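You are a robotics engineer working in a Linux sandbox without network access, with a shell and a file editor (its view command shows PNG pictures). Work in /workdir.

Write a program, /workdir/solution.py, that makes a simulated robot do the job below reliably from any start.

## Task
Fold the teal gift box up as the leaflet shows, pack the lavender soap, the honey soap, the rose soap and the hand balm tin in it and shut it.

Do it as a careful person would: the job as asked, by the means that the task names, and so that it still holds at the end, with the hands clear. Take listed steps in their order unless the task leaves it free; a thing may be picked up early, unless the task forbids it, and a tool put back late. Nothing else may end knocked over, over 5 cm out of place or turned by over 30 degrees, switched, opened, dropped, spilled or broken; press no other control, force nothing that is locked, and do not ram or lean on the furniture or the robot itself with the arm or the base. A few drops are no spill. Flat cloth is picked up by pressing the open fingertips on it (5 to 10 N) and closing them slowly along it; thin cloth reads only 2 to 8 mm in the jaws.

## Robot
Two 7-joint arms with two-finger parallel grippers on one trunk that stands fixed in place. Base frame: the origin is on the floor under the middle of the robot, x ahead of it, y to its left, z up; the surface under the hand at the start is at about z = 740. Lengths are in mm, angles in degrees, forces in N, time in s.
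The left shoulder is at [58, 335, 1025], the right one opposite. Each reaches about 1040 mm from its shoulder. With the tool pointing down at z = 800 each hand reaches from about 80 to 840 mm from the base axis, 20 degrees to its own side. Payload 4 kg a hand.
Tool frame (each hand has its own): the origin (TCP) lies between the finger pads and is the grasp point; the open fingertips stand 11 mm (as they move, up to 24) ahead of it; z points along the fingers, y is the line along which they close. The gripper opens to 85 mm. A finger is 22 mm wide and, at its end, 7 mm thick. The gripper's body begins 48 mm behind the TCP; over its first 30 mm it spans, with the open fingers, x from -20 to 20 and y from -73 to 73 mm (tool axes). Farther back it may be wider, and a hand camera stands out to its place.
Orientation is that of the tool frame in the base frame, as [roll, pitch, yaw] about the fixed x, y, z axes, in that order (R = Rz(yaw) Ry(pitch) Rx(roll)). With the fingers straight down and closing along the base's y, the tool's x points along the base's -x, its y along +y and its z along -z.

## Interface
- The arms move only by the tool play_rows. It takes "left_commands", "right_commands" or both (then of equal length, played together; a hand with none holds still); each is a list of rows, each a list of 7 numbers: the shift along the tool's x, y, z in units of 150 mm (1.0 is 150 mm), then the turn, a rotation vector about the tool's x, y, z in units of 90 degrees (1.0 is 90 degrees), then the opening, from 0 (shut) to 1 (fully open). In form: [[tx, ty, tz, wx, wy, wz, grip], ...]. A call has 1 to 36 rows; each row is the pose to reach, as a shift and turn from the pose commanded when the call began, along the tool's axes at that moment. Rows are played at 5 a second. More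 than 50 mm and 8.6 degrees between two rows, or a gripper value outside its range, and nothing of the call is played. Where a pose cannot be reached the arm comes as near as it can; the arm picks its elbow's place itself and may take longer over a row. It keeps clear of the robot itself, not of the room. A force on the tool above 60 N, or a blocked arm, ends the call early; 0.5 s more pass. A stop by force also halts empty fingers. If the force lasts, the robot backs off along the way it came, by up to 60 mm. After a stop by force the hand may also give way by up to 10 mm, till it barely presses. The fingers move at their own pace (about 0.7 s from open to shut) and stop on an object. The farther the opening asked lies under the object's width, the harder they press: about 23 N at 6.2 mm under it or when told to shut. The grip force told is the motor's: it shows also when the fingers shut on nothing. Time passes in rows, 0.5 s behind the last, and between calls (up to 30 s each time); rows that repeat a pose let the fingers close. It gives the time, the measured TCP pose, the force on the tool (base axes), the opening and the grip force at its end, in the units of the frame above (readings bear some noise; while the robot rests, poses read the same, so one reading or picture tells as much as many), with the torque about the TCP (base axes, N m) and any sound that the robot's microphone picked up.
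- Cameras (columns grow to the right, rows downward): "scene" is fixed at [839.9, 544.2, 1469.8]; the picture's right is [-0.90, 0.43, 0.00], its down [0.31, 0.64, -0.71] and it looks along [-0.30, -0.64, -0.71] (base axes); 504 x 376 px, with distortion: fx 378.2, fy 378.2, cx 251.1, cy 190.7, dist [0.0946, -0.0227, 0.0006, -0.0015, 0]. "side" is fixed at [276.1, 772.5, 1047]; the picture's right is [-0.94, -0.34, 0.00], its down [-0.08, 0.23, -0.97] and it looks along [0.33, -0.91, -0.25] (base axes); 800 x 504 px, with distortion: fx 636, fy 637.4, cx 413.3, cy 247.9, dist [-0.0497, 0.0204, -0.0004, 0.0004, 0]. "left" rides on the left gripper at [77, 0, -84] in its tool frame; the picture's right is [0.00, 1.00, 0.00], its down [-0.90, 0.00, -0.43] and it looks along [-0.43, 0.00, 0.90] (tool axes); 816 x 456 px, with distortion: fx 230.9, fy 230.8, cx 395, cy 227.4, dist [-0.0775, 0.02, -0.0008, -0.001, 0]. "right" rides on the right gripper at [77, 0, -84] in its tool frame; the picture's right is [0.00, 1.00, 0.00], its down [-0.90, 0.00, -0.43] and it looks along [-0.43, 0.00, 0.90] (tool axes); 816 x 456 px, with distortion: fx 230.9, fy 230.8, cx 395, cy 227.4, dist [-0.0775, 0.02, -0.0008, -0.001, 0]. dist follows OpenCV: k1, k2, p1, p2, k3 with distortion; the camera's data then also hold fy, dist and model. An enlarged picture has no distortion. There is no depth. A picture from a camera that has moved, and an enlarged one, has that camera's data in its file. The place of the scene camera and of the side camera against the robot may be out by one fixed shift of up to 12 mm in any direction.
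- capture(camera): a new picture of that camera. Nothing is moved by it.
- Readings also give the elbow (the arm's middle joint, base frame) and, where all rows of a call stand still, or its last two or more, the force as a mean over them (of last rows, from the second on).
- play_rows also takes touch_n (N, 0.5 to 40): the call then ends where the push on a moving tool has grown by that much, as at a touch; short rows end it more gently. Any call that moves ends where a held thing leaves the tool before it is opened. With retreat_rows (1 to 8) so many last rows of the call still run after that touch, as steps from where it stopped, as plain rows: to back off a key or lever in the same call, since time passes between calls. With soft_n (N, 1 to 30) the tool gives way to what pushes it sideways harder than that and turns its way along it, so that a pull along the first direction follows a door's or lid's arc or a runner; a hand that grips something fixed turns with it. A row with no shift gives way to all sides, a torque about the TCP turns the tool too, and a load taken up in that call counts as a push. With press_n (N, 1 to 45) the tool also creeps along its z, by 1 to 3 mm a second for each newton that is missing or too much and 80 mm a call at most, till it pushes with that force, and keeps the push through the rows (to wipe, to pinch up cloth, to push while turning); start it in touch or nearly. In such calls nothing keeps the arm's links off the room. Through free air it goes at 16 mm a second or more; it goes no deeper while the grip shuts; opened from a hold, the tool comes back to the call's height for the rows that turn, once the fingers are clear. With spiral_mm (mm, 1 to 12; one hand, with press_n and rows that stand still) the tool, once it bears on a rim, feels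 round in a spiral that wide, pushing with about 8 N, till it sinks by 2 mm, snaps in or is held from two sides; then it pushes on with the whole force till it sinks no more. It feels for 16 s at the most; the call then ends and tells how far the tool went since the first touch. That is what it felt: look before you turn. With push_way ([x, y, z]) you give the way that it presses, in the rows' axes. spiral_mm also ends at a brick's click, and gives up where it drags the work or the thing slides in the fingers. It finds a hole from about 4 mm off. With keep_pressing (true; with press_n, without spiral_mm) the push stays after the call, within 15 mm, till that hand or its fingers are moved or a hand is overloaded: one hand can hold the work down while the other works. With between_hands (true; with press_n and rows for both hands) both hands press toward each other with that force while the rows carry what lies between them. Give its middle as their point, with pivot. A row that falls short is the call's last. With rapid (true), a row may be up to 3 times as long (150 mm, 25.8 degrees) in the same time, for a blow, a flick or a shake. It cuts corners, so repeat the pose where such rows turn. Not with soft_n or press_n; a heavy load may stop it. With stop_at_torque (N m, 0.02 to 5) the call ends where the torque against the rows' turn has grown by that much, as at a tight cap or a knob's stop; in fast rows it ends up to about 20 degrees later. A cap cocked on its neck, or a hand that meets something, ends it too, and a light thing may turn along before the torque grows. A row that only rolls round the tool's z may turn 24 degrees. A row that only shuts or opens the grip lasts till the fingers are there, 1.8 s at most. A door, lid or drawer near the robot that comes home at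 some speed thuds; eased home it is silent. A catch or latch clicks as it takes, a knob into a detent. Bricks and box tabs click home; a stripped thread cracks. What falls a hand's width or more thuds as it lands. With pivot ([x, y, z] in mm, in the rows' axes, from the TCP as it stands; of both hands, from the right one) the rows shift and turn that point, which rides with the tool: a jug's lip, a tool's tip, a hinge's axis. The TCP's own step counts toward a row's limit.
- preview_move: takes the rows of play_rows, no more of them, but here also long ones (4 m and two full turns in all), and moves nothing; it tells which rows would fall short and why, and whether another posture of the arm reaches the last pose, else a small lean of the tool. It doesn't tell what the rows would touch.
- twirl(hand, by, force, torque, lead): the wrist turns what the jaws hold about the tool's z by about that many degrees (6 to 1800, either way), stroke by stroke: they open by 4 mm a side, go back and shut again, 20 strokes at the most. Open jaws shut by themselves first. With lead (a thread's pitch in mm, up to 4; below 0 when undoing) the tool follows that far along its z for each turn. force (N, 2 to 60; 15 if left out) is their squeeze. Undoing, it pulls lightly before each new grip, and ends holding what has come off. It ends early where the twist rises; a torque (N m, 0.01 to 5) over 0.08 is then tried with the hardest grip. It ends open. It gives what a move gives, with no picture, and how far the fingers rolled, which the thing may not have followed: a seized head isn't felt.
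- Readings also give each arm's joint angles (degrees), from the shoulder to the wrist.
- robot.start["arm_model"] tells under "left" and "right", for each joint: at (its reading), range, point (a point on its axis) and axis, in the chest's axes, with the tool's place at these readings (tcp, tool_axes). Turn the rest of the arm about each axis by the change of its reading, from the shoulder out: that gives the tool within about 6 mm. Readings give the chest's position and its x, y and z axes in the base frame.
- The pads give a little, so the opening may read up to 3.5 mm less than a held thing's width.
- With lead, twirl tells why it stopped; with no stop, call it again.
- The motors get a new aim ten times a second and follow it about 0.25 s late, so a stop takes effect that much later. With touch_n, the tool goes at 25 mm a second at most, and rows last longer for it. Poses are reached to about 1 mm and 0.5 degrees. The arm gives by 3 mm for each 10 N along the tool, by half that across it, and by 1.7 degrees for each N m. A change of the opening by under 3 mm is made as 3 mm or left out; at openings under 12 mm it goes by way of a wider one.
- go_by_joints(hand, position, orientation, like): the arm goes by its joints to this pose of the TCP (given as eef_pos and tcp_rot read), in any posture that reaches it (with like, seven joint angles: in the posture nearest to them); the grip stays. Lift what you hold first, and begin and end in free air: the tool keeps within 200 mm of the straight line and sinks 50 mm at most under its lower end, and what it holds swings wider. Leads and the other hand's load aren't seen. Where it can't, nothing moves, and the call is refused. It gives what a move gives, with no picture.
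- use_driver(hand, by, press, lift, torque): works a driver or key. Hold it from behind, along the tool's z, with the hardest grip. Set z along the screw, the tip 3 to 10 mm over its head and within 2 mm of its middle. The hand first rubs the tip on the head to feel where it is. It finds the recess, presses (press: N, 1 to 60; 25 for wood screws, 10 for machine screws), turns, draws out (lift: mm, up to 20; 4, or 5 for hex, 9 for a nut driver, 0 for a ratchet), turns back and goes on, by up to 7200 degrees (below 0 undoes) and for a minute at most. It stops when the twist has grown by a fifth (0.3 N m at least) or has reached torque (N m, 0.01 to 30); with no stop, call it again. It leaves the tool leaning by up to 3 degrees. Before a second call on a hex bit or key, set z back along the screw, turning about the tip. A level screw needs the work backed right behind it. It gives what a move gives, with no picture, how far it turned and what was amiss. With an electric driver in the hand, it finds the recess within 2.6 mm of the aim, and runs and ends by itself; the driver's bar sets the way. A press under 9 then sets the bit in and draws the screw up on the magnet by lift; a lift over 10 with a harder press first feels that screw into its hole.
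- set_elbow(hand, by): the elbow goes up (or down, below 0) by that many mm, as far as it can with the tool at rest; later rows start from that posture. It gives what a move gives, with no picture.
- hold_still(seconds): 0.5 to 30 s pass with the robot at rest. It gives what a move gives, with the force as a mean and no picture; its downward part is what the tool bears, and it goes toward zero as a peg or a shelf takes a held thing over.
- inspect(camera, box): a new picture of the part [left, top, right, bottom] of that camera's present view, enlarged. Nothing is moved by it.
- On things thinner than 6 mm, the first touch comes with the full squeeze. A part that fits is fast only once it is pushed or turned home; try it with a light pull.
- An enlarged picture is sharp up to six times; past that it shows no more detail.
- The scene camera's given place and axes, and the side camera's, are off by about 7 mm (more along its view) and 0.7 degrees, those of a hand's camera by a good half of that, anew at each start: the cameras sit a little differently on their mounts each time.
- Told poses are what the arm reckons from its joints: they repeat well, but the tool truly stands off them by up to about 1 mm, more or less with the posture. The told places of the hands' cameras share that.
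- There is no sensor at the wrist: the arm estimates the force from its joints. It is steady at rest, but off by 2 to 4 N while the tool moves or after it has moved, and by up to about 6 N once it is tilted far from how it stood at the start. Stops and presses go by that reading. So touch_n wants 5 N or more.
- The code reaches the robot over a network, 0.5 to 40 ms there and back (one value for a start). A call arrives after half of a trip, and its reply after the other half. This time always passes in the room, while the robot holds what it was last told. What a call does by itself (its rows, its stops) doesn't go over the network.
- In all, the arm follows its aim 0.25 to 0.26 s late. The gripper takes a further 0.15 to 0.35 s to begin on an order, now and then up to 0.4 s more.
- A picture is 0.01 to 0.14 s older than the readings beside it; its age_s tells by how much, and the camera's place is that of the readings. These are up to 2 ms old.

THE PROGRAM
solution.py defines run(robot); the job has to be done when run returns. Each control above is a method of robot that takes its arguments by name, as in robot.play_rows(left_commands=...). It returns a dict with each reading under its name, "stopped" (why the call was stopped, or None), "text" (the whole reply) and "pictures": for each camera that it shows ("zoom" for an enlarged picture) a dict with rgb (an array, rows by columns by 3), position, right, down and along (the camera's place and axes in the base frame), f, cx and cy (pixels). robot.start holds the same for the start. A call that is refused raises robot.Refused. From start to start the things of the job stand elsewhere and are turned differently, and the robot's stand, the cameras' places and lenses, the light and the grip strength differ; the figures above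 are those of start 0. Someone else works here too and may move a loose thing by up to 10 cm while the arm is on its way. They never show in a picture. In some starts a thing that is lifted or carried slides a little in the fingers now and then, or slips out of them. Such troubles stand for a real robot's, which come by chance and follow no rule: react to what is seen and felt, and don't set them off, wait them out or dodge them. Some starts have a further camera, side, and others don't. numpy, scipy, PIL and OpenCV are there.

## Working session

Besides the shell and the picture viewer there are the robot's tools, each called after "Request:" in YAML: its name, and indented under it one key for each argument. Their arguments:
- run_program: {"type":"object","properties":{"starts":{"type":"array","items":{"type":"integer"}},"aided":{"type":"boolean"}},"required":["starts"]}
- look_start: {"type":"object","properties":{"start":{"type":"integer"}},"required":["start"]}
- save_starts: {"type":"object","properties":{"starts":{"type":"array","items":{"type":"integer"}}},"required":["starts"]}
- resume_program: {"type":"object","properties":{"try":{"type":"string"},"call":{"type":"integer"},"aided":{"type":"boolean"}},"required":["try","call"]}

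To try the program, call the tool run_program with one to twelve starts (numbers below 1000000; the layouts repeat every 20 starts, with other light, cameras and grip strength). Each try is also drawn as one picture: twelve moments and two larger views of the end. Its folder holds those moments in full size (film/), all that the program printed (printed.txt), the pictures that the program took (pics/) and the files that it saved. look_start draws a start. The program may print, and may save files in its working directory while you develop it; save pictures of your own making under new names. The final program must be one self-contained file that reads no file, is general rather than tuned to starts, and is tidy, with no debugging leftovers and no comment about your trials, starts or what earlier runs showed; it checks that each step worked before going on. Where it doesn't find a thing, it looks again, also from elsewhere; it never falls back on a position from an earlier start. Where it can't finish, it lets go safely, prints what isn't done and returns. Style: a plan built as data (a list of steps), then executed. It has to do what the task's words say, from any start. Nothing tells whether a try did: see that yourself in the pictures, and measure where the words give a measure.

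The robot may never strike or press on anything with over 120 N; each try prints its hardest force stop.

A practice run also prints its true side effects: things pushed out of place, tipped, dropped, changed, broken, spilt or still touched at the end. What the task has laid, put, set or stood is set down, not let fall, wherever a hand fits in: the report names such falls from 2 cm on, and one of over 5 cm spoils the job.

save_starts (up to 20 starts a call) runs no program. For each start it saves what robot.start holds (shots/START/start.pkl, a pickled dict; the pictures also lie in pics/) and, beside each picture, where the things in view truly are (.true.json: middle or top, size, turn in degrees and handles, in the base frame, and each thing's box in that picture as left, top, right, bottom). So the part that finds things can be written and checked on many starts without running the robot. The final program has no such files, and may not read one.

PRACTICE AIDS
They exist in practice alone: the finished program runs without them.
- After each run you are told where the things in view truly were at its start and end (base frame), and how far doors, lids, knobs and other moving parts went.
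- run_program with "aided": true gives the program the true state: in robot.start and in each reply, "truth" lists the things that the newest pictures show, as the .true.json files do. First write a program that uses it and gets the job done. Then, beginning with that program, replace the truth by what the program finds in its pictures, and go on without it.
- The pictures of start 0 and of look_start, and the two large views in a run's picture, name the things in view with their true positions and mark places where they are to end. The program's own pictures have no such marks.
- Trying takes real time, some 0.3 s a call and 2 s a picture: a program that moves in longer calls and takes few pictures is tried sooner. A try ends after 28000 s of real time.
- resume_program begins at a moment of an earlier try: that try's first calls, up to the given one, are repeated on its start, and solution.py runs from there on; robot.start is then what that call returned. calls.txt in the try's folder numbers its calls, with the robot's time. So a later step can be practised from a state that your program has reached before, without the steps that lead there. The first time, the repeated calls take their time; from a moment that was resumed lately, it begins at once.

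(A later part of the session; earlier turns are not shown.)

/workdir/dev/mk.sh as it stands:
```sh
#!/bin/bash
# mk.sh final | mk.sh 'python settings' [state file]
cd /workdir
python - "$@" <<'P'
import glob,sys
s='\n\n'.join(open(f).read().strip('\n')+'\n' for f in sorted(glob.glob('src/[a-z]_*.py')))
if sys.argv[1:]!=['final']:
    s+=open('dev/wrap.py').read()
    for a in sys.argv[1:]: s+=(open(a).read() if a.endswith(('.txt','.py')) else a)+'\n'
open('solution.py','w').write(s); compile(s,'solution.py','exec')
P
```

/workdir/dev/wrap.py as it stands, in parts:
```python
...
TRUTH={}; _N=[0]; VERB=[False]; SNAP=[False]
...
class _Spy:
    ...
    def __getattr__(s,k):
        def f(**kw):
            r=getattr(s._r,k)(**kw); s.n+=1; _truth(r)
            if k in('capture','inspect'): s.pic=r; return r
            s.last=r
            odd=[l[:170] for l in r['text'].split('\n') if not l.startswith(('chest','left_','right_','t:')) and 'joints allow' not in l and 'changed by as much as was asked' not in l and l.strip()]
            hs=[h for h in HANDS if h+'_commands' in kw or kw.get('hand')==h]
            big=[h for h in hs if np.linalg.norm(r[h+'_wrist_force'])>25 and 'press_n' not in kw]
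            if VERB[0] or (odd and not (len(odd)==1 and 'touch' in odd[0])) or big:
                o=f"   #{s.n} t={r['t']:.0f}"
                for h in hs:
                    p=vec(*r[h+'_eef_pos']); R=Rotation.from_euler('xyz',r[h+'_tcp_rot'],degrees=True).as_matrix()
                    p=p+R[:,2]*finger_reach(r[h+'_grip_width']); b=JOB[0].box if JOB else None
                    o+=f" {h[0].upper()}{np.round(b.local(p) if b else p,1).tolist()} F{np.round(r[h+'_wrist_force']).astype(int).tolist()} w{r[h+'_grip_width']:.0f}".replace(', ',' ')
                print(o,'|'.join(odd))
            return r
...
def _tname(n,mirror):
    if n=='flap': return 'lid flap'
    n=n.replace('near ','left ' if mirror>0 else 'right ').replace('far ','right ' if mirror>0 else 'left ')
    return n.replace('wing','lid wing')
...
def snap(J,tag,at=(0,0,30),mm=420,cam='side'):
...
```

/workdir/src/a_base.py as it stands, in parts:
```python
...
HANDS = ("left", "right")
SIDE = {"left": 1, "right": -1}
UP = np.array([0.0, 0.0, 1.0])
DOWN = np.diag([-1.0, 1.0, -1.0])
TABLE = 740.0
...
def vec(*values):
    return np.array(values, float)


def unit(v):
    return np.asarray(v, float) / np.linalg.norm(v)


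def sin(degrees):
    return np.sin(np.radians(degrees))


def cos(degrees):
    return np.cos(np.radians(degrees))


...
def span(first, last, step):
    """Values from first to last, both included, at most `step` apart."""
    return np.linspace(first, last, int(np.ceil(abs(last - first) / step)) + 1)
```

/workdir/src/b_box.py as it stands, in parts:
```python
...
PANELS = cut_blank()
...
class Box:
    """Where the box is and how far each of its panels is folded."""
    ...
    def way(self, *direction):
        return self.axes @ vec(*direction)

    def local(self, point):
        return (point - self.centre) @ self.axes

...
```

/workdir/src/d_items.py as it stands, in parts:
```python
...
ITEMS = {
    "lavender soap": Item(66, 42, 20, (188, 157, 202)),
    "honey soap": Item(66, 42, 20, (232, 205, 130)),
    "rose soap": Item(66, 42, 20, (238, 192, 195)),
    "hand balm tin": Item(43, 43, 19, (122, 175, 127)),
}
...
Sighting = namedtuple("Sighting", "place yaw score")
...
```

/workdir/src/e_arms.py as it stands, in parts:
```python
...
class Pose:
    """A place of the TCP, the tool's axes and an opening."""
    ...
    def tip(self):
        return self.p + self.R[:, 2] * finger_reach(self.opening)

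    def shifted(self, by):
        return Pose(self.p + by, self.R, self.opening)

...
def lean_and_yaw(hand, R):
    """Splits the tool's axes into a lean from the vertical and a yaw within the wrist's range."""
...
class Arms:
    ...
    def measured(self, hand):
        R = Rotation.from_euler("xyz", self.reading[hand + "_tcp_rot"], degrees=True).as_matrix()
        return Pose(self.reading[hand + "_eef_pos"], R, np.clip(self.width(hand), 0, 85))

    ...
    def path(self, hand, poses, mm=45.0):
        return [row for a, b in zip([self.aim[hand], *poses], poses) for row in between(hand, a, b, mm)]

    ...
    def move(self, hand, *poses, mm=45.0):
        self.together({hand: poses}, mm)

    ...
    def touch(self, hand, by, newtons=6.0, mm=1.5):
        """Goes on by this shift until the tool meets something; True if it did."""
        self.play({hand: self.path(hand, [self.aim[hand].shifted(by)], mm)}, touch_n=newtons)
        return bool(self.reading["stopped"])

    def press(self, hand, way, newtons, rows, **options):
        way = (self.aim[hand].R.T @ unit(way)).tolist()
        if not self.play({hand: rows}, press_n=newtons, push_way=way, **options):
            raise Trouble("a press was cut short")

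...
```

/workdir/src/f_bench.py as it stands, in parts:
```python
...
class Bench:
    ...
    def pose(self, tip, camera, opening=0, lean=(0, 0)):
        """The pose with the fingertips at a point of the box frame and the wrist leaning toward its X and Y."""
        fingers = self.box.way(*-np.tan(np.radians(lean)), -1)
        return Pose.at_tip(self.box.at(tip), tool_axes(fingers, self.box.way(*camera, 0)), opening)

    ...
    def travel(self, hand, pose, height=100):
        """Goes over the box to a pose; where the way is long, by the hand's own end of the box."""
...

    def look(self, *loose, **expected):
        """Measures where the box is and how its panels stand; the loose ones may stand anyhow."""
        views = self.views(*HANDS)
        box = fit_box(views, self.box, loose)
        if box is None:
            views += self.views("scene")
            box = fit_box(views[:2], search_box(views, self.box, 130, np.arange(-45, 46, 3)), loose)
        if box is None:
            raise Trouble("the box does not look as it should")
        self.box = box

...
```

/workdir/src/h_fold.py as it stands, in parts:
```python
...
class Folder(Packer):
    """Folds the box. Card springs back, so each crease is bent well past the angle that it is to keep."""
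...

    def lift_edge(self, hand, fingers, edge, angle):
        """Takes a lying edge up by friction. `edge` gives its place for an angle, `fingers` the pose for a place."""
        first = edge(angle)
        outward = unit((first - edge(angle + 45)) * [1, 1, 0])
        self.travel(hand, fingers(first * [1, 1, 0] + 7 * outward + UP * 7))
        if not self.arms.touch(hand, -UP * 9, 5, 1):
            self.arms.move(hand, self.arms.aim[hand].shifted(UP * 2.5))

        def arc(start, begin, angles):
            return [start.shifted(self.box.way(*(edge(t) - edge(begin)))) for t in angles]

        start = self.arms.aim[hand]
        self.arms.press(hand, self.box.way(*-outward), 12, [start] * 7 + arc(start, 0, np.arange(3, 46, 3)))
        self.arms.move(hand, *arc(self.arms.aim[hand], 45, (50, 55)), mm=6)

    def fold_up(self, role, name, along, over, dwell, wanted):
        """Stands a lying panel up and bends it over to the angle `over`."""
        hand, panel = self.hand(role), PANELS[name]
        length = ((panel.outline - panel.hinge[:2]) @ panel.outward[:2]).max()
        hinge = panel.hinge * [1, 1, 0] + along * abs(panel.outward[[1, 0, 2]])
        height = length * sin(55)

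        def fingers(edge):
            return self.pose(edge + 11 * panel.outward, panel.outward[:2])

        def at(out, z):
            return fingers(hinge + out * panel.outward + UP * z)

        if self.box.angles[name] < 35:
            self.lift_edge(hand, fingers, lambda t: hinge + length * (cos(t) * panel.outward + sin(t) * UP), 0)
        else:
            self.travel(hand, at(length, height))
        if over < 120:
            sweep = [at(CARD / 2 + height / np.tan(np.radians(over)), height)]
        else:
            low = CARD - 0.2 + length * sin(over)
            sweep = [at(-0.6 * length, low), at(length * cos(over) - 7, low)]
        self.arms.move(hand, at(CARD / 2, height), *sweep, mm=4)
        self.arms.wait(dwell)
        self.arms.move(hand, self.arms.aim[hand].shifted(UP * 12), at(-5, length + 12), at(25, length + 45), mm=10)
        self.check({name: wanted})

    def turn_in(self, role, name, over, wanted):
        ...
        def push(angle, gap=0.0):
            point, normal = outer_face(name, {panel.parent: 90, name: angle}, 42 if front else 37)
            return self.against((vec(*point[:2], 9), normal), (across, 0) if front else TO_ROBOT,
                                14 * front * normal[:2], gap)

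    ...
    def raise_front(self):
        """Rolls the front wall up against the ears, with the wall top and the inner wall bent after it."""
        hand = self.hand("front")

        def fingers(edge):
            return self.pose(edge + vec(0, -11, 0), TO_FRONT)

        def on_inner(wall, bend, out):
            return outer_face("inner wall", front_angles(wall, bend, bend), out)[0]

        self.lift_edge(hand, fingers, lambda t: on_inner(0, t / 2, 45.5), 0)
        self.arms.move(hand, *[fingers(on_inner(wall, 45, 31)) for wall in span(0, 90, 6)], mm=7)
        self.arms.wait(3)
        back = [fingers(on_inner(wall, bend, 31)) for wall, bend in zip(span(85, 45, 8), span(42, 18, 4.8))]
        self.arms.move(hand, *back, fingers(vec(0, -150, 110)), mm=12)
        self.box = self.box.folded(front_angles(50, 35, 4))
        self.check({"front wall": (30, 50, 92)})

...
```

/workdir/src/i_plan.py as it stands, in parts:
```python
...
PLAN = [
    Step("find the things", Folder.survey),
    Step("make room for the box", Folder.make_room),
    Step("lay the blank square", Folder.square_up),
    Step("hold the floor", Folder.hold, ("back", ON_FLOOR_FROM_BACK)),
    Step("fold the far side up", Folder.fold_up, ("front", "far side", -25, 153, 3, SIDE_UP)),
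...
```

Request:
resume_program:
  try: "035_start19"
  call: 69
  aided: true

```text
start 19: the program ran to its end; ended at 245 s after 108 calls; force stops 0; side effects: gift box is still touched; gift box right side is still touched; picture: runs/037_start19/film.png
truly, at the start (base frame, mm): teal gift box middle [503.0, 40.0, 741.0], turned -100.0 degrees; lavender soap middle [729.0, 345.0, 750.0], turned -58.0 degrees; teal gift box inside top [504.0, 40.0, 743.0], turned -100.0 degrees; honey soap middle [642.0, 313.0, 750.0], turned 173.0 degrees; rose soap middle [557.0, -161.0, 750.0], turned -67.0 degrees; hand balm tin middle [607.0, -330.0, 749.0], turned -123.0 degrees; teal gift box left side middle [525.0, 164.0, 741.0], turned to 0.0 degrees (shut 90.0, open 0.0); teal gift box left front ear middle [434.0, 180.0, 741.0], turned to -0.0 degrees (shut 90.0, open 0.0); teal gift box left back ear middle [614.0, 148.0, 741.0], turned to 0.0 degrees (shut 90.0, open 0.0); teal gift box right side middle [480.0, -83.0, 741.0], turned to 0.0 degrees (shut 90.0, open 0.0); teal gift box right front ear middle [390.0, -67.0, 741.0], turned to -0.0 degrees (shut 90.0, open 0.0); teal gift box right back ear middle [569.0, -99.0, 741.0], turned to 0.0 degrees (shut 90.0, open 0.0); teal gift box front wall middle [413.0, 56.0, 741.0], turned to -0.0 degrees (shut 90.0, open 0.0); teal gift box left lid wing middle [699.0, 122.0, 741.0], turned to 0.0 degrees (shut 90.0, open 0.0); teal gift box wall top middle [386.0, 61.0, 741.0], turned to -0.0 degrees (shut 90.0, open 0.0); teal gift box inner wall middle [360.0, 66.0, 741.0], turned to -0.0 degrees (shut 90.0, open 0.0)
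truly, at the end (base frame, mm): teal gift box middle [524.0, 33.0, 741.0], turned -177.0 degrees; lavender soap middle [729.0, 345.0, 750.0], turned -58.0 degrees; teal gift box inside top [525.0, 31.0, 743.0], turned -177.0 degrees; honey soap middle [642.0, 313.0, 750.0], turned 173.0 degrees; rose soap middle [541.0, -411.0, 750.0], turned 90.0 degrees; hand balm tin middle [651.0, -410.0, 749.0], turned -48.0 degrees; teal gift box right side middle [399.0, 27.0, 741.0], turned to 0.0 degrees (shut 90.0, open 0.0); teal gift box back wall middle [529.0, -57.0, 742.0], turned to 0.1 degrees (shut 90.0, open 0.0); teal gift box right front ear middle [394.0, 119.0, 742.0], turned to 0.0 degrees (shut 90.0, open 0.0); teal gift box right back ear middle [404.0, -63.0, 742.0], turned to 0.1 degrees (shut 90.0, open 0.0); teal gift box lid middle [534.0, -143.0, 742.0], turned to -0.1 degrees (shut 90.0, open 0.0); teal gift box left back ear middle [654.0, -50.0, 742.0], turned to 0.1 degrees (shut 90.0, open 0.0); teal gift box left side middle [650.0, 40.0, 742.0], turned to 0.4 degrees (shut 90.0, open 0.0); teal gift box front wall middle [520.0, 124.0, 742.0], turned to 0.0 degrees (shut 90.0, open 0.0); teal gift box wall top middle [518.0, 151.0, 742.0], turned to -0.0 degrees (shut 90.0, open 0.0); teal gift box right lid wing middle [419.0, -152.0, 742.0], turned to 0.0 degrees (shut 90.0, open 0.0)
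truly, parts that move: teal gift box left side turns from 90 (shut) to 0 (open) degrees: 0 at the start, 0 to 14.4 on the way, 0.4 at the end; teal gift box left front ear turns from 90 (shut) to 0 (open) degrees: -0 at the start, -0 to 0.1 on the way, 0.1 at the end; teal gift box left back ear turns from 90 (shut) to 0 (open) degrees: 0 at the start, 0 to 0.1 on the way, 0.1 at the end; teal gift box right side turns from 90 (shut) to 0 (open) degrees: 0 at the start, 0 to 9.9 on the way, 0 at the end; teal gift box right front ear turns from 90 (shut) to 0 (open) degrees: -0 at the start, -0 to -0 on the way, 0 at the end; teal gift box right back ear turns from 90 (shut) to 0 (open) degrees: 0 at the start, 0 to 0.1 on the way, 0.1 at the end; teal gift box front wall turns from 90 (shut) to 0 (open) degrees: -0 at the start, -0 to -0 on the way, 0 at the end; teal gift box left lid wing turns from 90 (shut) to 0 (open) degrees: 0 at the start, 0 to 0 on the way, 0 at the end
[4] fold the far side up #69 t=108 wall=0
far side 0.7 12 hit True z0 -0.3 [-2.  0.  1.] end [149.3 -24.5  10.3] [-2. -1. -1.] angle 0.0
  look #76 at [512.0 33.0] 183.4 err [-1.1 2.2] 0.4
far side 0 12 hit True z0 -0.3 [-1.  1.  2.] end [159.8 -26.1  11.4] [10. -0. -2.] angle 12.5
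  look #85 at [513.0 31.0] 183.5 err [-0.1 0.3] 0.5
far side -1 12 hit True z0 -0.2 [-2. -0.  1.] end [158.6 -25.5  10.7] [11. -2. -2.] angle 13.0
  look #94 at [512.0 31.0] 184.2 err [-0.3 -0.8] 0.2
far side -2 12 hit True z0 -0.2 [-1. -0.  1.] end [160.  -26.1   9.5] [12. -0. -3.] angle 11.4
  look #103 at [512.0 32.0] 184.4 err [-0.5 -1.1] 0.4
far side -1 8 hit True z0 0.0 [ 0. -1.  1.] end [154.5 -25.    7.3] [-2.  0. -1.] angle 0.0
  look #112 at [512.0 32.0] 184.4 err [-0.3 -1.2] 0.4
far side -1 16 hit True z0 -0.2 [0. 0. 1.] end [158.6 -27.   12.1] [14.  2. -2.] angle 14.4
  look #121 at [510.0 32.0] 185.1 err [0.1 -0.6] 0.1
near side 0.7 12 hit False z0 -6.8 [-0.  0. -1.] end [-155.4  -25.4    2. ] [-10.  -0.  -4.] angle 9.1
  look #130 at [515.0 33.0] 184.2 err [-0.9 0.3] 0.2
near side 0 12 hit False z0 -6.6 [ 0.  0. -1.] end [-157.5  -25.8    1.5] [-10.  -1.  -2.] angle 9.8
  look #139 at [518.0 34.0] 184.0 err [-0.4 0.6] -0.0
near side -1 12 hit False z0 -7.0 [-1. -0. -1.] end [-157.5  -25.1    0. ] [-10.  -1.  -2.] angle 9.5
  look #148 at [520.0 34.0] 183.7 err [-0.2 -0.2] -0.3
near side -2 12 hit False z0 -6.5 [-1.  1. -1.] end [-1.583e+02 -2.440e+01 -1.000e-01] [-12.  -0.  -2.] angle 9.9
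  look #157 at [521.0 34.0] 183.6 err [-0.1 -0.2] 0.6
near side -1 8 hit False z0 -7.2 [-0. -0. -1.] end [-159.   -25.3    0.3] [-6. -1. -4.] angle 9.7
  look #166 at [521.0 34.0] 183.5 err [-0.9 -0.2] -0.5
near side -1 16 hit False z0 -6.8 [-1. -0. -1.] end [-156.8  -25.9    0.8] [-14.   1.  -2.] angle 9.9
  look #175 at [524.0 33.0] 183.0 err [0.2 0.4] 0.0
  TROUBLE end
  snap fail #177 at [524.0 33.0] 183.0 err [0.2 0.4] 0.0
```

```bash
cd /workdir && python - <<'P'
import json,glob
print([ [t for t in json.load(open(sorted(glob.glob(f'shots/{s}/pics/*scene.true.json'))[0])) if t['name']=='teal gift box'][0]['centre'][2] for s in range(20)])
P
python - <<'P'
import re
f='/workdir/src/h_fold.py'; s=open(f).read()
a=s.index('    def lift_edge'); b=s.index('    def fold_up')
s=s[:a]+'''    def lift_edge(self, hand, fingers, edge):
        """Takes a lying edge up by friction. `edge` gives its place for an angle, `fingers` the pose for a place."""
        outward = unit((edge(0) - edge(45)) * [1, 1, 0])
        self.travel(hand, fingers(edge(0) * [1, 1, 0] + 6 * outward + UP * 7))
        self.arms.touch(hand, -UP * 13, 5, 1)

        def arc(start, begin, angles):
            return [start.shifted(self.box.way(*(edge(t) - edge(begin)))) for t in angles]

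        start = self.arms.aim[hand].shifted(-UP * max(0.0, self.arms.aim[hand].tip[2] - TABLE - 1))
        gently = [start.shifted(UP * z) for z in [-1] * 6 + [-0.7, -0.4, -0.1, 0.3, 1]]
        self.arms.press(hand, self.box.way(*-outward), 14, gently + arc(start, 0, np.arange(3, 46, 3)))
        self.arms.move(hand, *arc(self.arms.aim[hand], 45, (50, 55)), mm=6)

'''+s[b:]
s=s.replace("sin(t) * UP), 0)","sin(t) * UP))").replace("on_inner(0, t / 2, 45.5), 0)","on_inner(0, t / 2, 45.5))")
open(f,'w').write(s)
f='/workdir/src/f_bench.py'; s=open(f).read()
s=s.replace("def look(self, *loose, **expected)","def look(self, *loose)")
open(f,'w').write(s)
P
dev/mk.sh 'SNAP_STEPS=range(4,30)'
```

```text
Traceback (most recent call last):
  File "<stdin>", line 2, in <module>
TypeError: string indices must be integers, not 'str'
```

Request:
run_program:
  starts: [0,19,3]
  aided: true

```text
start 0: the program ran to its end; ended at 164 s after 84 calls; force stops 0; side effects: gift box is still touched; picture: runs/038_start0/film.png
truly, at the start (base frame, mm): teal gift box middle [562.0, -71.0, 741.0], turned 8.0 degrees; lavender soap middle [534.0, 323.0, 750.0], turned 78.0 degrees; teal gift box inside top [561.0, -69.0, 743.0], turned 8.0 degrees; honey soap middle [711.0, 193.0, 750.0], turned 38.0 degrees; rose soap middle [530.0, -406.0, 750.0], turned -140.0 degrees; hand balm tin middle [633.0, -309.0, 749.0], turned 16.0 degrees; teal gift box lid flap middle [525.0, 184.0, 741.0], turned to 0.0 degrees (shut 90.0, open 0.0); teal gift box lid middle [537.0, 104.0, 741.0], turned to -0.0 degrees (shut 90.0, open 0.0); teal gift box left lid wing middle [423.0, 90.0, 741.0], turned to 0.0 degrees (shut 90.0, open 0.0); teal gift box right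 lid wing middle [650.0, 123.0, 741.0], turned to 0.0 degrees (shut 90.0, open 0.0); teal gift box back wall middle [549.0, 19.0, 741.0], turned to -0.0 degrees (shut 90.0, open 0.0); teal gift box left back ear middle [425.0, 1.0, 741.0], turned to 0.0 degrees (shut 90.0, open 0.0); teal gift box left front ear middle [450.0, -180.0, 741.0], turned to -0.0 degrees (shut 90.0, open 0.0); teal gift box right back ear middle [673.0, 36.0, 741.0], turned to 0.0 degrees (shut 90.0, open 0.0); teal gift box inner wall middle [582.0, -214.0, 741.0], turned to -0.0 degrees (shut 90.0, open 0.0); teal gift box wall top middle [578.0, -188.0, 741.0], turned to -0.0 degrees (shut 90.0, open 0.0)
truly, at the end (base frame, mm): teal gift box middle [528.0, -39.0, 741.0], turned 2.0 degrees; lavender soap middle [529.0, 410.0, 750.0], turned -90.0 degrees; teal gift box inside top [528.0, -37.0, 743.0], turned 2.0 degrees; honey soap middle [657.0, 411.0, 750.0], turned -91.0 degrees; rose soap middle [530.0, -406.0, 750.0], turned -140.0 degrees; hand balm tin middle [633.0, -309.0, 749.0], turned 16.0 degrees; teal gift box back wall middle [525.0, 52.0, 742.0], turned to 0.2 degrees (shut 90.0, open 0.0); teal gift box right front ear middle [646.0, -125.0, 765.0], turned to -23.7 degrees (shut 90.0, open 0.0); teal gift box left side middle [423.0, -42.0, 765.0], turned to 81.1 degrees (shut 90.0, open 0.0); teal gift box right side middle [631.0, -35.0, 766.0], turned to 86.4 degrees (shut 90.0, open 0.0); teal gift box left back ear middle [413.0, 47.0, 764.0], turned to -14.9 degrees (shut 90.0, open 0.0); teal gift box right back ear middle [639.0, 53.0, 765.0], turned to -23.8 degrees (shut 90.0, open 0.0); teal gift box lid middle [522.0, 138.0, 742.0], turned to -0.3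 degrees (shut 90.0, open 0.0); teal gift box left front ear middle [453.0, -110.0, 770.0], turned to 78.3 degrees (shut 90.0, open 0.0); teal gift box front wall middle [531.0, -129.0, 742.0], turned to 0.2 degrees (shut 90.0, open 0.0); teal gift box wall top middle [532.0, -157.0, 742.0], turned to -0.0 degrees (shut 90.0, open 0.0)
truly, parts that move: teal gift box lid flap turns from 90 (shut) to 0 (open) degrees: 0 at the start, 0 to 0 on the way, -0 at the end; teal gift box lid turns from 90 (shut) to 0 (open) degrees: -0 at the start, -0.3 to -0 on the way, -0.3 at the end; teal gift box left lid wing turns from 90 (shut) to 0 (open) degrees: 0 at the start, 0 to 0 on the way, 0 at the end; teal gift box right lid wing turns from 90 (shut) to 0 (open) degrees: 0 at the start, 0 to 0 on the way, 0 at the end; teal gift box back wall turns from 90 (shut) to 0 (open) degrees: -0 at the start, -0 to 0.2 on the way, 0.2 at the end; teal gift box left back ear turns from 90 (shut) to 0 (open) degrees: 0 at the start, -35.6 to 0.1 on the way, -14.9 at the end; teal gift box left front ear turns from 90 (shut) to 0 (open) degrees: -0 at the start, -35.6 to 138.5 on the way, 78.3 at the end; teal gift box right back ear turns from 90 (shut) to 0 (open) degrees: 0 at the start, -52.7 to 0 on the way, -23.8 at the end
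[0] find the things #0 t=0 wall=0
  spot lave [532.0, 320.0] 75 s=0.78 err [-2.0, -3.0] -3 z750 tilt0
  spot hone [712.0, 192.0] 30 s=0.72 err [1.0, -1.0] -8 z750 tilt0
  spot rose [528.0, -404.0] 45 s=0.78 err [-2.0, 2.0] 5 z750 tilt0
  spot hand [632.0, -312.0] 0 s=0.93 err [-1.0, -3.0] -16 z749 tilt0
[1] make room for the box #10 t=14 wall=16
  spot lave [534.0, 322.0] 78 s=0.88 err [0.0, -0.0] 0 z750 tilt0
  spot hone [711.0, 192.0] 38 s=0.84 err [0.0, -1.0] 0 z750 tilt0
[2] lay the blank square #34 t=64 wall=52
  look #37 at [562.0 -72.0] 8.0 err [-0.0 -0.9] -0.0
  look #42 at [517.0 -38.0] 1.2 err [0.8 -0.8] 0.2
[3] hold the floor #42 t=76 wall=73
  look #48 at [517.0 -38.0] 1.2 err [0.9 -0.6] 0.2
  look #53 at [517.0 -38.0] 1.2 err [-0.1 -0.9] 0.2
[4] fold the far side up #53 t=88 wall=85
  look #62 at [516.0 -39.0] 0.5 err [0.5 -0.2] 0.5 fs=87/87 ffe=-23/-24 fbe=-21/-24
  snap s04 #63 at [516.0 -39.0] 0.5 err [0.5 -0.2] 0.5
[5] fold the near side up #63 t=116 wall=120
  look #73 at [528.0 -39.0] 1.9 err [0.3 -1.5] -0.1 ns=84/84 nfe=-15/-15 nbe=-14/-15 fbe=-24/-24
  snap s05 #74 at [528.0 -39.0] 1.9 err [0.3 -1.5] -0.1
[6] turn the near front ear in #74 t=143 wall=154
  look #81 at [529.0 -40.0] 1.8 err [0.7 -2.2] -0.2 ns=80/81 nfe=80/78
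  snap s06 #82 at [529.0 -40.0] 1.8 err [0.7 -2.2] -0.2
[7] turn the far front ear in #82 t=158 wall=172
   #83 t=164 R[139.1 -90.8 99.2] F[-1 -2 0] w0 right hand out of reach, approached as far as the arm can: row 24 (row 24: joint 4 at its end (1 is at the shoulder); short by 4.0 mm and 2.0 degrees)
  TROUBLE a move was cut short: out of reach
  snap fail #84 at [529.0 -40.0] 1.8 err [0.7 -1.2] -0.2

start 19: the program ran to its end; ended at 139 s after 79 calls; force stops 0; side effects: gift box is still touched; picture: runs/038_start19/film.png
truly, at the start (base frame, mm): teal gift box middle [503.0, 40.0, 741.0], turned -100.0 degrees; lavender soap middle [729.0, 345.0, 750.0], turned -58.0 degrees; teal gift box inside top [504.0, 40.0, 743.0], turned -100.0 degrees; honey soap middle [642.0, 313.0, 750.0], turned 173.0 degrees; rose soap middle [557.0, -161.0, 750.0], turned -67.0 degrees; hand balm tin middle [607.0, -330.0, 749.0], turned -123.0 degrees; teal gift box left side middle [525.0, 164.0, 741.0], turned to 0.0 degrees (shut 90.0, open 0.0); teal gift box left front ear middle [434.0, 180.0, 741.0], turned to -0.0 degrees (shut 90.0, open 0.0); teal gift box left back ear middle [614.0, 148.0, 741.0], turned to 0.0 degrees (shut 90.0, open 0.0); teal gift box right side middle [480.0, -83.0, 741.0], turned to 0.0 degrees (shut 90.0, open 0.0); teal gift box right front ear middle [390.0, -67.0, 741.0], turned to -0.0 degrees (shut 90.0, open 0.0); teal gift box right back ear middle [569.0, -99.0, 741.0], turned to 0.0 degrees (shut 90.0, open 0.0); teal gift box front wall middle [413.0, 56.0, 741.0], turned to -0.0 degrees (shut 90.0, open 0.0); teal gift box left lid wing middle [699.0, 122.0, 741.0], turned to 0.0 degrees (shut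 90.0, open 0.0); teal gift box wall top middle [386.0, 61.0, 741.0], turned to -0.0 degrees (shut 90.0, open 0.0); teal gift box inner wall middle [360.0, 66.0, 741.0], turned to -0.0 degrees (shut 90.0, open 0.0)
truly, at the end (base frame, mm): teal gift box middle [511.0, 31.0, 741.0], turned -177.0 degrees; lavender soap middle [729.0, 345.0, 750.0], turned -58.0 degrees; teal gift box inside top [511.0, 29.0, 743.0], turned -177.0 degrees; honey soap middle [642.0, 313.0, 750.0], turned 173.0 degrees; rose soap middle [542.0, -410.0, 750.0], turned 90.0 degrees; hand balm tin middle [649.0, -410.0, 749.0], turned -48.0 degrees; teal gift box back wall middle [516.0, -60.0, 741.0], turned to 0.0 degrees (shut 90.0, open 0.0); teal gift box left side middle [637.0, 38.0, 742.0], turned to 1.2 degrees (shut 90.0, open 0.0); teal gift box lid middle [521.0, -145.0, 742.0], turned to -0.0 degrees (shut 90.0, open 0.0); teal gift box left back ear middle [642.0, -52.0, 742.0], turned to 0.0 degrees (shut 90.0, open 0.0); teal gift box left front ear middle [631.0, 130.0, 742.0], turned to 0.0 degrees (shut 90.0, open 0.0); teal gift box right back ear middle [391.0, -67.0, 742.0], turned to 0.0 degrees (shut 90.0, open 0.0); teal gift box right side middle [386.0, 23.0, 742.0], turned to 0.0 degrees (shut 90.0, open 0.0); teal gift box front wall middle [506.0, 121.0, 742.0], turned to 0.0 degrees (shut 90.0, open 0.0); teal gift box wall top middle [504.0, 149.0, 742.0], turned to -0.0 degrees (shut 90.0, open 0.0); teal gift box left lid wing middle [636.0, -142.0, 742.0], turned to 0.0 degrees (shut 90.0, open 0.0)
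truly, parts that move: teal gift box left side turns from 90 (shut) to 0 (open) degrees: 0 at the start, 0 to 1.2 on the way, 1.2 at the end; teal gift box left front ear turns from 90 (shut) to 0 (open) degrees: -0 at the start, -0 to -0 on the way, 0 at the end; teal gift box left back ear turns from 90 (shut) to 0 (open) degrees: 0 at the start, 0 to 0 on the way, 0 at the end; teal gift box right side turns from 90 (shut) to 0 (open) degrees: 0 at the start, 0 to 0 on the way, 0 at the end; teal gift box right front ear turns from 90 (shut) to 0 (open) degrees: -0 at the start, -0 to -0 on the way, 0 at the end; teal gift box right back ear turns from 90 (shut) to 0 (open) degrees: 0 at the start, 0 to 0 on the way, 0 at the end; teal gift box front wall turns from 90 (shut) to 0 (open) degrees: -0 at the start, -0 to -0 on the way, 0 at the end; teal gift box left lid wing turns from 90 (shut) to 0 (open) degrees: 0 at the start, 0 to 0 on the way, 0 at the end
[0] find the things #0 t=0 wall=0
  spot lave [724.0, 340.0] 120 s=0.76 err [-5.0, -5.0] -2 z750 tilt0
  spot hone [640.0, 312.0] 0 s=0.78 err [-2.0, -1.0] 7 z750 tilt0
  spot rose [556.0, -164.0] 120 s=0.78 err [-1.0, -3.0] 7 z750 tilt0
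  spot hand [608.0, -332.0] 0 s=0.94 err [1.0, -2.0] -57 z749 tilt0
[1] make room for the box #10 t=13 wall=15
  spot rose [557.0, -162.0] 112 s=0.76 err [0.0, -0.0] -1 z750 tilt0
  spot hand [607.0, -330.0] 0 s=0.93 err [0.0, 0.0] -57 z749 tilt0
[2] lay the blank square #34 t=61 wall=50
  look #37 at [502.0 40.0] 259.7 err [-1.0 0.2] -0.3
  look #42 at [504.0 39.0] 224.9 err [-1.1 -0.2] -0.1
  look #45 at [504.0 39.0] 225.0 err [-1.0 -0.3] -0.0
  look #50 at [512.0 30.0] 187.7 err [-0.3 0.9] -0.3
  look #53 at [512.0 30.0] 187.7 err [-0.2 0.6] -0.3
  look #58 at [511.0 29.0] 182.6 err [-0.3 -0.1] -0.4
[3] hold the floor #58 t=99 wall=106
  look #64 at [510.0 28.0] 182.6 err [-0.7 -0.8] -0.4
  look #69 at [511.0 29.0] 182.6 err [-0.4 -0.4] -0.4
[4] fold the far side up #69 t=112 wall=119
  look #78 at [511.0 31.0] 183.3 err [0.3 -0.4] 0.3
  TROUBLE the far side stands at 1 degrees
  snap fail #79 at [511.0 31.0] 183.3 err [0.3 -0.4] 0.3

start 3: the program ran to its end; ended at 141 s after 73 calls; force stops 0; side effects: gift box is still touched; picture: runs/038_start3/film.png
truly, at the start (base frame, mm): teal gift box middle [383.0, 221.0, 741.0], turned -158.0 degrees; lavender soap middle [601.0, 455.0, 750.0], turned 30.0 degrees; teal gift box inside top [383.0, 219.0, 743.0], turned -158.0 degrees; honey soap middle [317.0, 418.0, 750.0], turned 149.0 degrees; rose soap middle [695.0, -134.0, 750.0], turned 6.0 degrees; hand balm tin middle [486.0, -169.0, 749.0], turned 22.0 degrees; teal gift box left front ear middle [464.0, 354.0, 741.0], turned to -0.0 degrees (shut 90.0, open 0.0); teal gift box left side middle [499.0, 269.0, 741.0], turned to 0.0 degrees (shut 90.0, open 0.0); teal gift box wall top middle [338.0, 330.0, 741.0], turned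 to 0.0 degrees (shut 90.0, open 0.0); teal gift box inner wall middle [328.0, 355.0, 741.0], turned to 0.0 degrees (shut 90.0, open 0.0); teal gift box front wall middle [348.0, 305.0, 741.0], turned to -0.0 degrees (shut 90.0, open 0.0); teal gift box right lid wing middle [344.0, 12.0, 741.0], turned to 0.0 degrees (shut 90.0, open 0.0); teal gift box left back ear middle [533.0, 185.0, 741.0], turned to 0.0 degrees (shut 90.0, open 0.0); teal gift box lid middle [449.0, 58.0, 741.0], turned to 0.0 degrees (shut 90.0, open 0.0); teal gift box lid flap middle [480.0, -17.0, 741.0], turned to 0.0 degrees (shut 90.0, open 0.0); teal gift box right back ear middle [301.0, 90.0, 741.0], turned to 0.0 degrees (shut 90.0, open 0.0)
truly, at the end (base frame, mm): teal gift box middle [441.0, 38.0, 741.0], turned -178.0 degrees; lavender soap middle [601.0, 455.0, 750.0], turned 30.0 degrees; teal gift box inside top [441.0, 36.0, 743.0], turned -178.0 degrees; honey soap middle [399.0, 471.0, 750.0], turned 89.0 degrees; rose soap middle [695.0, -134.0, 750.0], turned 6.0 degrees; hand balm tin middle [489.0, -411.0, 749.0], turned 97.0 degrees; teal gift box back wall middle [444.0, -53.0, 742.0], turned to 0.0 degrees (shut 90.0, open 0.0); teal gift box left side middle [567.0, 42.0, 742.0], turned to 0.1 degrees (shut 90.0, open 0.0); teal gift box lid middle [447.0, -138.0, 742.0], turned to -0.0 degrees (shut 90.0, open 0.0); teal gift box left front ear middle [564.0, 134.0, 742.0], turned to 0.0 degrees (shut 90.0, open 0.0); teal gift box left back ear middle [569.0, -48.0, 742.0], turned to 0.1 degrees (shut 90.0, open 0.0); teal gift box right back ear middle [318.0, -56.0, 742.0], turned to 0.0 degrees (shut 90.0, open 0.0); teal gift box right side middle [315.0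, 34.0, 742.0], turned to 0.0 degrees (shut 90.0, open 0.0); teal gift box front wall middle [438.0, 129.0, 742.0], turned to 0.0 degrees (shut 90.0, open 0.0); teal gift box wall top middle [437.0, 156.0, 742.0], turned to -0.0 degrees (shut 90.0, open 0.0); teal gift box left lid wing middle [561.0, -138.0, 742.0], turned to 0.0 degrees (shut 90.0, open 0.0)
truly, parts that move: teal gift box left front ear turns from 90 (shut) to 0 (open) degrees: -0 at the start, -0 to -0 on the way, 0 at the end; teal gift box left side turns from 90 (shut) to 0 (open) degrees: 0 at the start, 0 to 0.1 on the way, 0.1 at the end; teal gift box wall top turns from 90 (shut) to 0 (open) degrees: 0 at the start, 0 to 0 on the way, -0 at the end; teal gift box inner wall turns from 90 (shut) to 0 (open) degrees: 0 at the start, 0 to 0 on the way, 0 at the end; teal gift box front wall turns from 90 (shut) to 0 (open) degrees: -0 at the start, -0 to -0 on the way, 0 at the end; teal gift box right lid wing turns from 90 (shut) to 0 (open) degrees: 0 at the start, 0 to 0 on the way, 0 at the end; teal gift box left back ear turns from 90 (shut) to 0 (open) degrees: 0 at the start, 0 to 0.1 on the way, 0.1 at the end; teal gift box lid turns from 90 (shut) to 0 (open) degrees: 0 at the start, 0 to 0 on the way, -0 at the end
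[0] find the things #0 t=0 wall=0
  spot lave [600.0, 452.0] 30 s=0.88 err [-1.0, -3.0] 0 z750 tilt0
  spot hone [316.0, 416.0] 150 s=0.75 err [-1.0, -2.0] 1 z750 tilt0
  spot rose [696.0, -136.0] 0 s=0.71 err [1.0, -2.0] -6 z750 tilt0
  spot hand [488.0, -172.0] 0 s=0.92 err [2.0, -3.0] -22 z749 tilt0
[1] make room for the box #11 t=31 wall=25
  spot hone [318.0, 416.0] 150 s=0.82 err [0.0, -2.0] 1 z750 tilt0
  spot hand [486.0, -170.0] 0 s=0.93 err [-0.0, -0.0] -22 z749 tilt0
[2] lay the blank square #34 t=74 wall=56
  look #37 at [383.0 221.0] 202.1 err [0.1 -0.3] 0.1
  look #42 at [441.0 57.0] 185.1 err [-0.2 -0.5] 0.1
  look #45 at [441.0 59.0] 185.2 err [-0.2 1.1] 0.2
  look #50 at [440.0 36.0] 181.3 err [0.3 -0.6] 0.3
[3] hold the floor #50 t=99 wall=99
  look #56 at [440.0 36.0] 181.3 err [0.4 -0.5] 0.3
  look #62 at [441.0 37.0] 181.2 err [-0.3 -0.4] 0.2
[4] fold the far side up #62 t=113 wall=113
  look #72 at [441.0 37.0] 181.8 err [-0.3 -1.4] -0.2
  TROUBLE the far side stands at -1 degrees
  snap fail #73 at [441.0 37.0] 181.8 err [-0.3 -1.4] -0.2
```

```bash
cd /workdir && ls runs/038_start3/state04* && cat > dev/x1.py <<'E'
def _exp(J,*a):
    hand=J.hand('front'); A=J.arms
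    name='far side'
    panel=PANELS[name]; hinge=panel.hinge*[1,1,0]+vec(0,-25,0); o=panel.outward
    edge=lambda t: hinge+48*(cos(t)*o+sin(t)*UP)
    fingers=lambda e: J.pose(e+11*o,o[:2])
    def rd(tag):
        m=A.measured(hand); p=J.box.local(m.tip); f=J.robot.last[hand+'_wrist_force']; a=J.box.local(A.aim[hand].tip)
        print(tag,'aim %.1f %.1f'%(a[0]-11,a[2]),'at %.1f %.1f'%(p[0]-11,p[2]),'lean %.1f'%np.degrees(m.R[0,2]),'F %.1f %.1f'%(f[0],f[2]),TRUTH[_tname(name,J.box.mirror)]['now'])
    J.travel(hand,fingers(edge(0)+3*o+UP*7)); rd('above')
    J.robot.capture(camera=hand)
    hit=A.touch(hand,-UP*14,5,1); rd('touch')
    A.move(hand,A.aim[hand].shifted(-UP)); rd('down')
    for i in range(7):
        A.move(hand,A.aim[hand].shifted(J.box.way(*-o)*1.3)); J.robot.capture(camera=hand); rd('in')
    snap(J,'edge',(150,-25,0),100)
    for i in range(6):
        A.move(hand,A.aim[hand].shifted(UP*1.0)); J.robot.capture(camera=hand); rd('up')
    snap(J,'edge2',(150,-25,0),100)
PLAN[4]=PLAN[4]._replace(action=_exp)
E
dev/mk.sh 'LAST_STEP=4' runs/038_start3/state04_62.txt dev/x1.py
```

```text
runs/038_start3/state04_62.txt
```

Request:
resume_program:
  try: "038_start3"
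  call: 62
  aided: true

```text
start 3: the program ran to its end; ended at 133 s after 33 calls; force stops 0; side effects: gift box is still touched; gift box left side is still touched; picture: runs/039_start3/film.png
truly, at the start (base frame, mm): teal gift box middle [383.0, 221.0, 741.0], turned -158.0 degrees; lavender soap middle [601.0, 455.0, 750.0], turned 30.0 degrees; teal gift box inside top [383.0, 219.0, 743.0], turned -158.0 degrees; honey soap middle [317.0, 418.0, 750.0], turned 149.0 degrees; rose soap middle [695.0, -134.0, 750.0], turned 6.0 degrees; hand balm tin middle [486.0, -169.0, 749.0], turned 22.0 degrees; teal gift box left front ear middle [464.0, 354.0, 741.0], turned to -0.0 degrees (shut 90.0, open 0.0); teal gift box left side middle [499.0, 269.0, 741.0], turned to 0.0 degrees (shut 90.0, open 0.0); teal gift box wall top middle [338.0, 330.0, 741.0], turned to 0.0 degrees (shut 90.0, open 0.0); teal gift box inner wall middle [328.0, 355.0, 741.0], turned to 0.0 degrees (shut 90.0, open 0.0); teal gift box front wall middle [348.0, 305.0, 741.0], turned to -0.0 degrees (shut 90.0, open 0.0); teal gift box right lid wing middle [344.0, 12.0, 741.0], turned to 0.0 degrees (shut 90.0, open 0.0); teal gift box left back ear middle [533.0, 185.0, 741.0], turned to 0.0 degrees (shut 90.0, open 0.0); teal gift box lid middle [449.0, 58.0, 741.0], turned to 0.0 degrees (shut 90.0, open 0.0); teal gift box lid flap middle [480.0, -17.0, 741.0], turned to 0.0 degrees (shut 90.0, open 0.0); teal gift box right back ear middle [301.0, 90.0, 741.0], turned to 0.0 degrees (shut 90.0, open 0.0)
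truly, at the end (base frame, mm): teal gift box middle [441.0, 38.0, 741.0], turned -178.0 degrees; lavender soap middle [601.0, 455.0, 750.0], turned 30.0 degrees; teal gift box inside top [441.0, 36.0, 743.0], turned -178.0 degrees; honey soap middle [399.0, 471.0, 750.0], turned 89.0 degrees; rose soap middle [695.0, -134.0, 750.0], turned 6.0 degrees; hand balm tin middle [489.0, -411.0, 749.0], turned 97.0 degrees; teal gift box left side middle [566.0, 42.0, 744.0], turned to 5.9 degrees (shut 90.0, open 0.0); teal gift box back wall middle [443.0, -53.0, 742.0], turned to 0.0 degrees (shut 90.0, open 0.0); teal gift box left front ear middle [563.0, 134.0, 744.0], turned to 0.0 degrees (shut 90.0, open 0.0); teal gift box left back ear middle [569.0, -49.0, 744.0], turned to 0.1 degrees (shut 90.0, open 0.0); teal gift box lid middle [446.0, -138.0, 742.0], turned to -0.0 degrees (shut 90.0, open 0.0); teal gift box right back ear middle [318.0, -56.0, 742.0], turned to 0.0 degrees (shut 90.0, open 0.0); teal gift box right side middle [315.0, 34.0, 742.0], turned to 0.0 degrees (shut 90.0, open 0.0); teal gift box front wall middle [438.0, 129.0, 742.0], turned to 0.0 degrees (shut 90.0, open 0.0); teal gift box wall top middle [437.0, 156.0, 742.0], turned to -0.0 degrees (shut 90.0, open 0.0); teal gift box left lid wing middle [561.0, -138.0, 742.0], turned to 0.0 degrees (shut 90.0, open 0.0)
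truly, parts that move: teal gift box left front ear turns from 90 (shut) to 0 (open) degrees: -0 at the start, -0 to -0 on the way, 0 at the end; teal gift box left side turns from 90 (shut) to 0 (open) degrees: 0 at the start, 0 to 5.9 on the way, 5.9 at the end; teal gift box wall top turns from 90 (shut) to 0 (open) degrees: 0 at the start, 0 to 0 on the way, -0 at the end; teal gift box inner wall turns from 90 (shut) to 0 (open) degrees: 0 at the start, 0 to 0 on the way, 0 at the end; teal gift box front wall turns from 90 (shut) to 0 (open) degrees: -0 at the start, -0 to -0 on the way, 0 at the end; teal gift box right lid wing turns from 90 (shut) to 0 (open) degrees: 0 at the start, 0 to 0 on the way, 0 at the end; teal gift box left back ear turns from 90 (shut) to 0 (open) degrees: 0 at the start, 0 to 0.1 on the way, 0.1 at the end; teal gift box lid turns from 90 (shut) to 0 (open) degrees: 0 at the start, 0 to 0 on the way, -0 at the end
[4] fold the far side up #62 t=113 wall=84
above aim 152.5 7.0 at 152.7 6.1 lean -0.3 F 1.2 0.2 0.0
touch aim 152.2 0.1 at 152.2 0.1 lean -0.3 F 0.4 -0.5 0.0
down aim 152.2 -0.9 at 152.7 -0.2 lean -0.2 F 0.2 2.7 0.0
in aim 150.9 -0.9 at 152.0 -0.4 lean -0.2 F 1.6 2.6 0.0
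in aim 149.6 -0.9 at 149.8 -0.4 lean -0.2 F 2.8 2.0 0.0
in aim 148.3 -0.9 at 149.5 -0.4 lean -0.1 F 4.1 0.8 -0.0
in aim 147.0 -0.9 at 149.5 -0.4 lean 0.1 F 6.2 0.2 -0.0
in aim 145.7 -0.9 at 149.4 0.0 lean 0.2 F 7.4 -0.4 0.0
in aim 144.4 -0.9 at 149.3 0.2 lean 0.3 F 9.6 -0.1 0.2
in aim 143.1 -0.9 at 149.3 0.0 lean 0.5 F 10.8 -0.7 0.0
  snap edge #82 at [441.0 37.0] 181.2 err [-0.3 -1.4] -0.8
up aim 143.1 0.1 at 149.2 0.8 lean 0.5 F 11.4 -0.2 1.1
up aim 143.1 1.1 at 149.1 1.5 lean 0.5 F 11.4 -0.7 2.0
up aim 143.1 2.1 at 149.0 2.3 lean 0.5 F 11.4 -1.0 2.8
up aim 143.1 3.1 at 148.7 3.7 lean 0.5 F 10.0 -1.1 4.8
up aim 143.1 4.1 at 148.7 4.0 lean 0.4 F 8.3 -1.2 5.1
up aim 143.1 5.1 at 148.6 4.8 lean 0.4 F 9.0 -1.4 5.9
  snap edge2 #95 at [441.0 37.0] 181.2 err [-0.3 -1.4] -0.8 fs=0/6
```

```bash
cd /workdir && python - <<'P'
f='/workdir/src/h_fold.py'; s=open(f).read()
a=s.index('    def lift_edge'); b=s.index('    def fold_up')
s=s[:a]+'''    def lift_edge(self, hand, fingers, edge):
        """Takes a lying edge up by friction. `edge` gives its place for an angle, `fingers` the pose for a place."""
        outward = unit((edge(0) - edge(45)) * [1, 1, 0])
        self.travel(hand, fingers(edge(0) * [1, 1, 0] + 5 * outward + UP * 7))
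        self.arms.touch(hand, -UP * 13, 5, 1)
        depth = min(self.arms.aim[hand].tip[2] - TABLE, 1.0) - 1

        def pushing(angle, by):
            return fingers(edge(angle) + UP * (depth - edge(0)[2]) - by * outward)

        self.arms.move(hand, pushing(0, -5), pushing(0, 5.5), mm=2)
        self.arms.move(hand, *[pushing(angle, np.interp(angle, [0, 20, 55], [5.5, 7, 2]))
                               for angle in (1.5, *span(3, 55, 3))])

'''+s[b:]
s=s.replace("14 * front * normal[:2], gap)","front * np.interp(angle, [0, 70], [0, 14]) * normal[:2], gap)")
open(f,'w').write(s)
P
cat > dev/dry.py <<'P'
"""dry run with an ideal robot: reach of the wrist per step, row limits"""
import sys,glob; sys.path.insert(0,'/workdir/dev')
exec('\n\n'.join(open(f).read() for f in sorted(glob.glob('/workdir/src/[a-z]_*.py'))))
class Fake:
    class Refused(Exception): pass
    def __init__(s):
        s.P={h:Pose((400,280*SIDE[h],1000),DOWN,85) for h in HANDS}; s.t=0; s.log={h:[] for h in HANDS}; s.start=s.rd(); s.W={}
    def rd(s,stopped=None):
        d={'text':'click','stopped':stopped,'t':s.t}
        for h,p in s.P.items():
            d[h+'_eef_pos']=p.p; d[h+'_tcp_rot']=Rotation.from_matrix(p.R).as_euler('xyz',degrees=True); d[h+'_grip_width']=p.opening+(10.5 if JJ and JJ[0].carrying and JJ[0].carrying[0]==h else 0); d[h+'_joint angles']=[0]*7; d[h+'_wrist_force']=[0,0,0]; d[h+'_grip_force']=20
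        return d
    def play_rows(s,**k):
        for h in HANDS:
            rows=k.get(h+'_commands')
            if not rows: continue
            a=prev=s.P[h]
            if 'touch_n' in k: rows=rows[:max(1,int(len(rows)*.75))]
            for r in rows:
                p=Pose(a.p+a.R@vec(*r[:3])*150,a.R@Rotation.from_rotvec(vec(*r[3:6])*np.pi/2).as_matrix(),r[6]*85)
                d=np.linalg.norm(p.p-prev.p); g=np.degrees(Rotation.from_matrix(prev.R.T@p.R).magnitude())
                if d>50 or g>8.6: print('ROW LIMIT',d,g)
                s.log[h].append((np.linalg.norm(p.p-310*p.R[:,2]-vec(58,335*SIDE[h],1025)),SIDE[h]*lean_and_yaw(h,p.R)[1])); prev=p
            s.P[h]=p
        s.t+=.5+.2*len(rows or k['left_commands'])
        return s.rd('touch' if k.get('touch_n',10)!=10 else None)
    def hold_still(s,seconds): s.t+=seconds; return s.rd()
JJ=[]
def dry(x,mirror,y=-30):
    R=Fake(); J=Folder(R); JJ[:]=[J]
    J.box=Box((x,y*mirror,TABLE),90-90*mirror,mirror); J.goal=J.box; J.leaflet=x+232
    J.items={n:Sighting(vec(x+dx,yy*mirror,TABLE),90.,1.) for n,dx,yy in zip(ITEMS,(0,110,0,110),(410,410,-410,-410))}
    J.look=lambda *a,**k:None; J.views=lambda *a:[]
    globals()['spot_item']=lambda v,i,m,*a:Sighting(m*[1,1,0]+UP*TABLE,90.,1.)
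    out=[]
    for i,st in list(enumerate(PLAN))[3:]:
        R.log={h:[] for h in HANDS}; t0=R.t
        st.action(J,*st.arguments)
        L=np.array(R.log['left']+R.log['right']).reshape(-1,2)
        out.append('%3.0f-%3.0f %4.0f..%3.0f %2.0fs'%(L[:,0].min(),L[:,0].max(),L[:,1].min(),L[:,1].max(),R.t-t0) if len(L) else '')
    return out
if __name__=='__main__':
    cols=[dry(x,m) for x,m in((410,1),(500,1),(530,-1))]
    for i,st in list(enumerate(PLAN))[3:]: print('%2d %-22s'%(i,st.what[:22]),' | '.join(c[i-3] for c in cols))
P
python dev/dry.py
```

```text
 3 hold the floor         387-449   -0.. 90 12s | 442-493   -0.. 90 13s | 448-520   -0.. 90 12s
 4 fold the far side up   414-607   -0..180 26s | 493-685   -0..180 26s | 520-712    0..180 26s
 5 fold the near side up  340-583   -0..180 26s | 396-661   -0..180 26s | 418-687    0..180 26s
 6 turn the near front ea 287-420   -1..  1 12s | 364-498   -1..  1 12s | 391-525   -1..  1 12s
 7 turn the far front ear 319-561    1..181 17s | 393-642    1..181 17s | 419-670    1..181 17s
 8 fold the front wall up 375-500  179..270 23s | 461-584  179..270 23s | 490-612  179..270 24s
 9 lock the inner wall    392-448   -0..270 29s | 474-522   -0..270 29s | 503-547    0..270 30s
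10 hold the front wall    366-416   -0..270 20s | 453-495   -0..270 20s | 482-522   -0..270 21s
11 turn the far back ear  400-587    0..  0 14s | 481-665    0..  0 14s | 509-691   -0.. -0 14s
12 turn the near back ear 336-528    0..  0 14s | 412-603    0..  0 14s | 438-629   -0.. -0 14s
13 hold the lid           367-458    0..270 16s | 452-530    0..270 16s | 479-555   -0..270 17s
14 fold the near wing up  266-400    0..  0 24s | 338-481    0..  0 24s | 364-509   -0.. -0 23s
15 fold the far wing up   315-553    0..180 27s | 383-637    0..180 27s | 408-665   -0..180 27s
16 fold the flap up       406-535  180..270 18s | 494-618  180..270 18s | 524-646  180..270 18s
17 hold the floor again   373-457   -0..270 20s | 459-530   -0..270 20s | 488-555   -0..270 20s
18 fold the back wall up  359-588    0.. 90 32s | 448-660    0.. 90 32s | 478-684   -0.. 90 32s
19 let go of the box      417-437   -0.. -0  2s | 495-512   -0.. -0  2s | 522-538   -0.. -0  2s
20 pack the lavender soap 364-620   -0..180 30s | 452-696   -0..180 30s | 481-722   -0..180 29s
21 pack the honey soap    395-620   -0..180 29s | 477-696   -0..180 29s | 505-722   -0..180 27s
22 pack the rose soap     344-547   -0.. 90 21s | 430-615   -0.. 90 21s | 458-639   -0.. 90 23s
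23 pack the hand balm tin 399-544    0.. 90 21s | 480-625    0.. 90 21s | 508-652   -0.. 90 22s
24 hold the front wall ag 366-507    0..270 13s | 453-580    0..270 13s | 482-605   -0..270 14s
25 shut the lid           355-451    0..270 44s | 444-524    0..270 44s | 474-550   -0..270 44s
26 take the hands away    380-474    0..270  1s | 464-544    0..270  1s | 493-569   -0..270  1s
```

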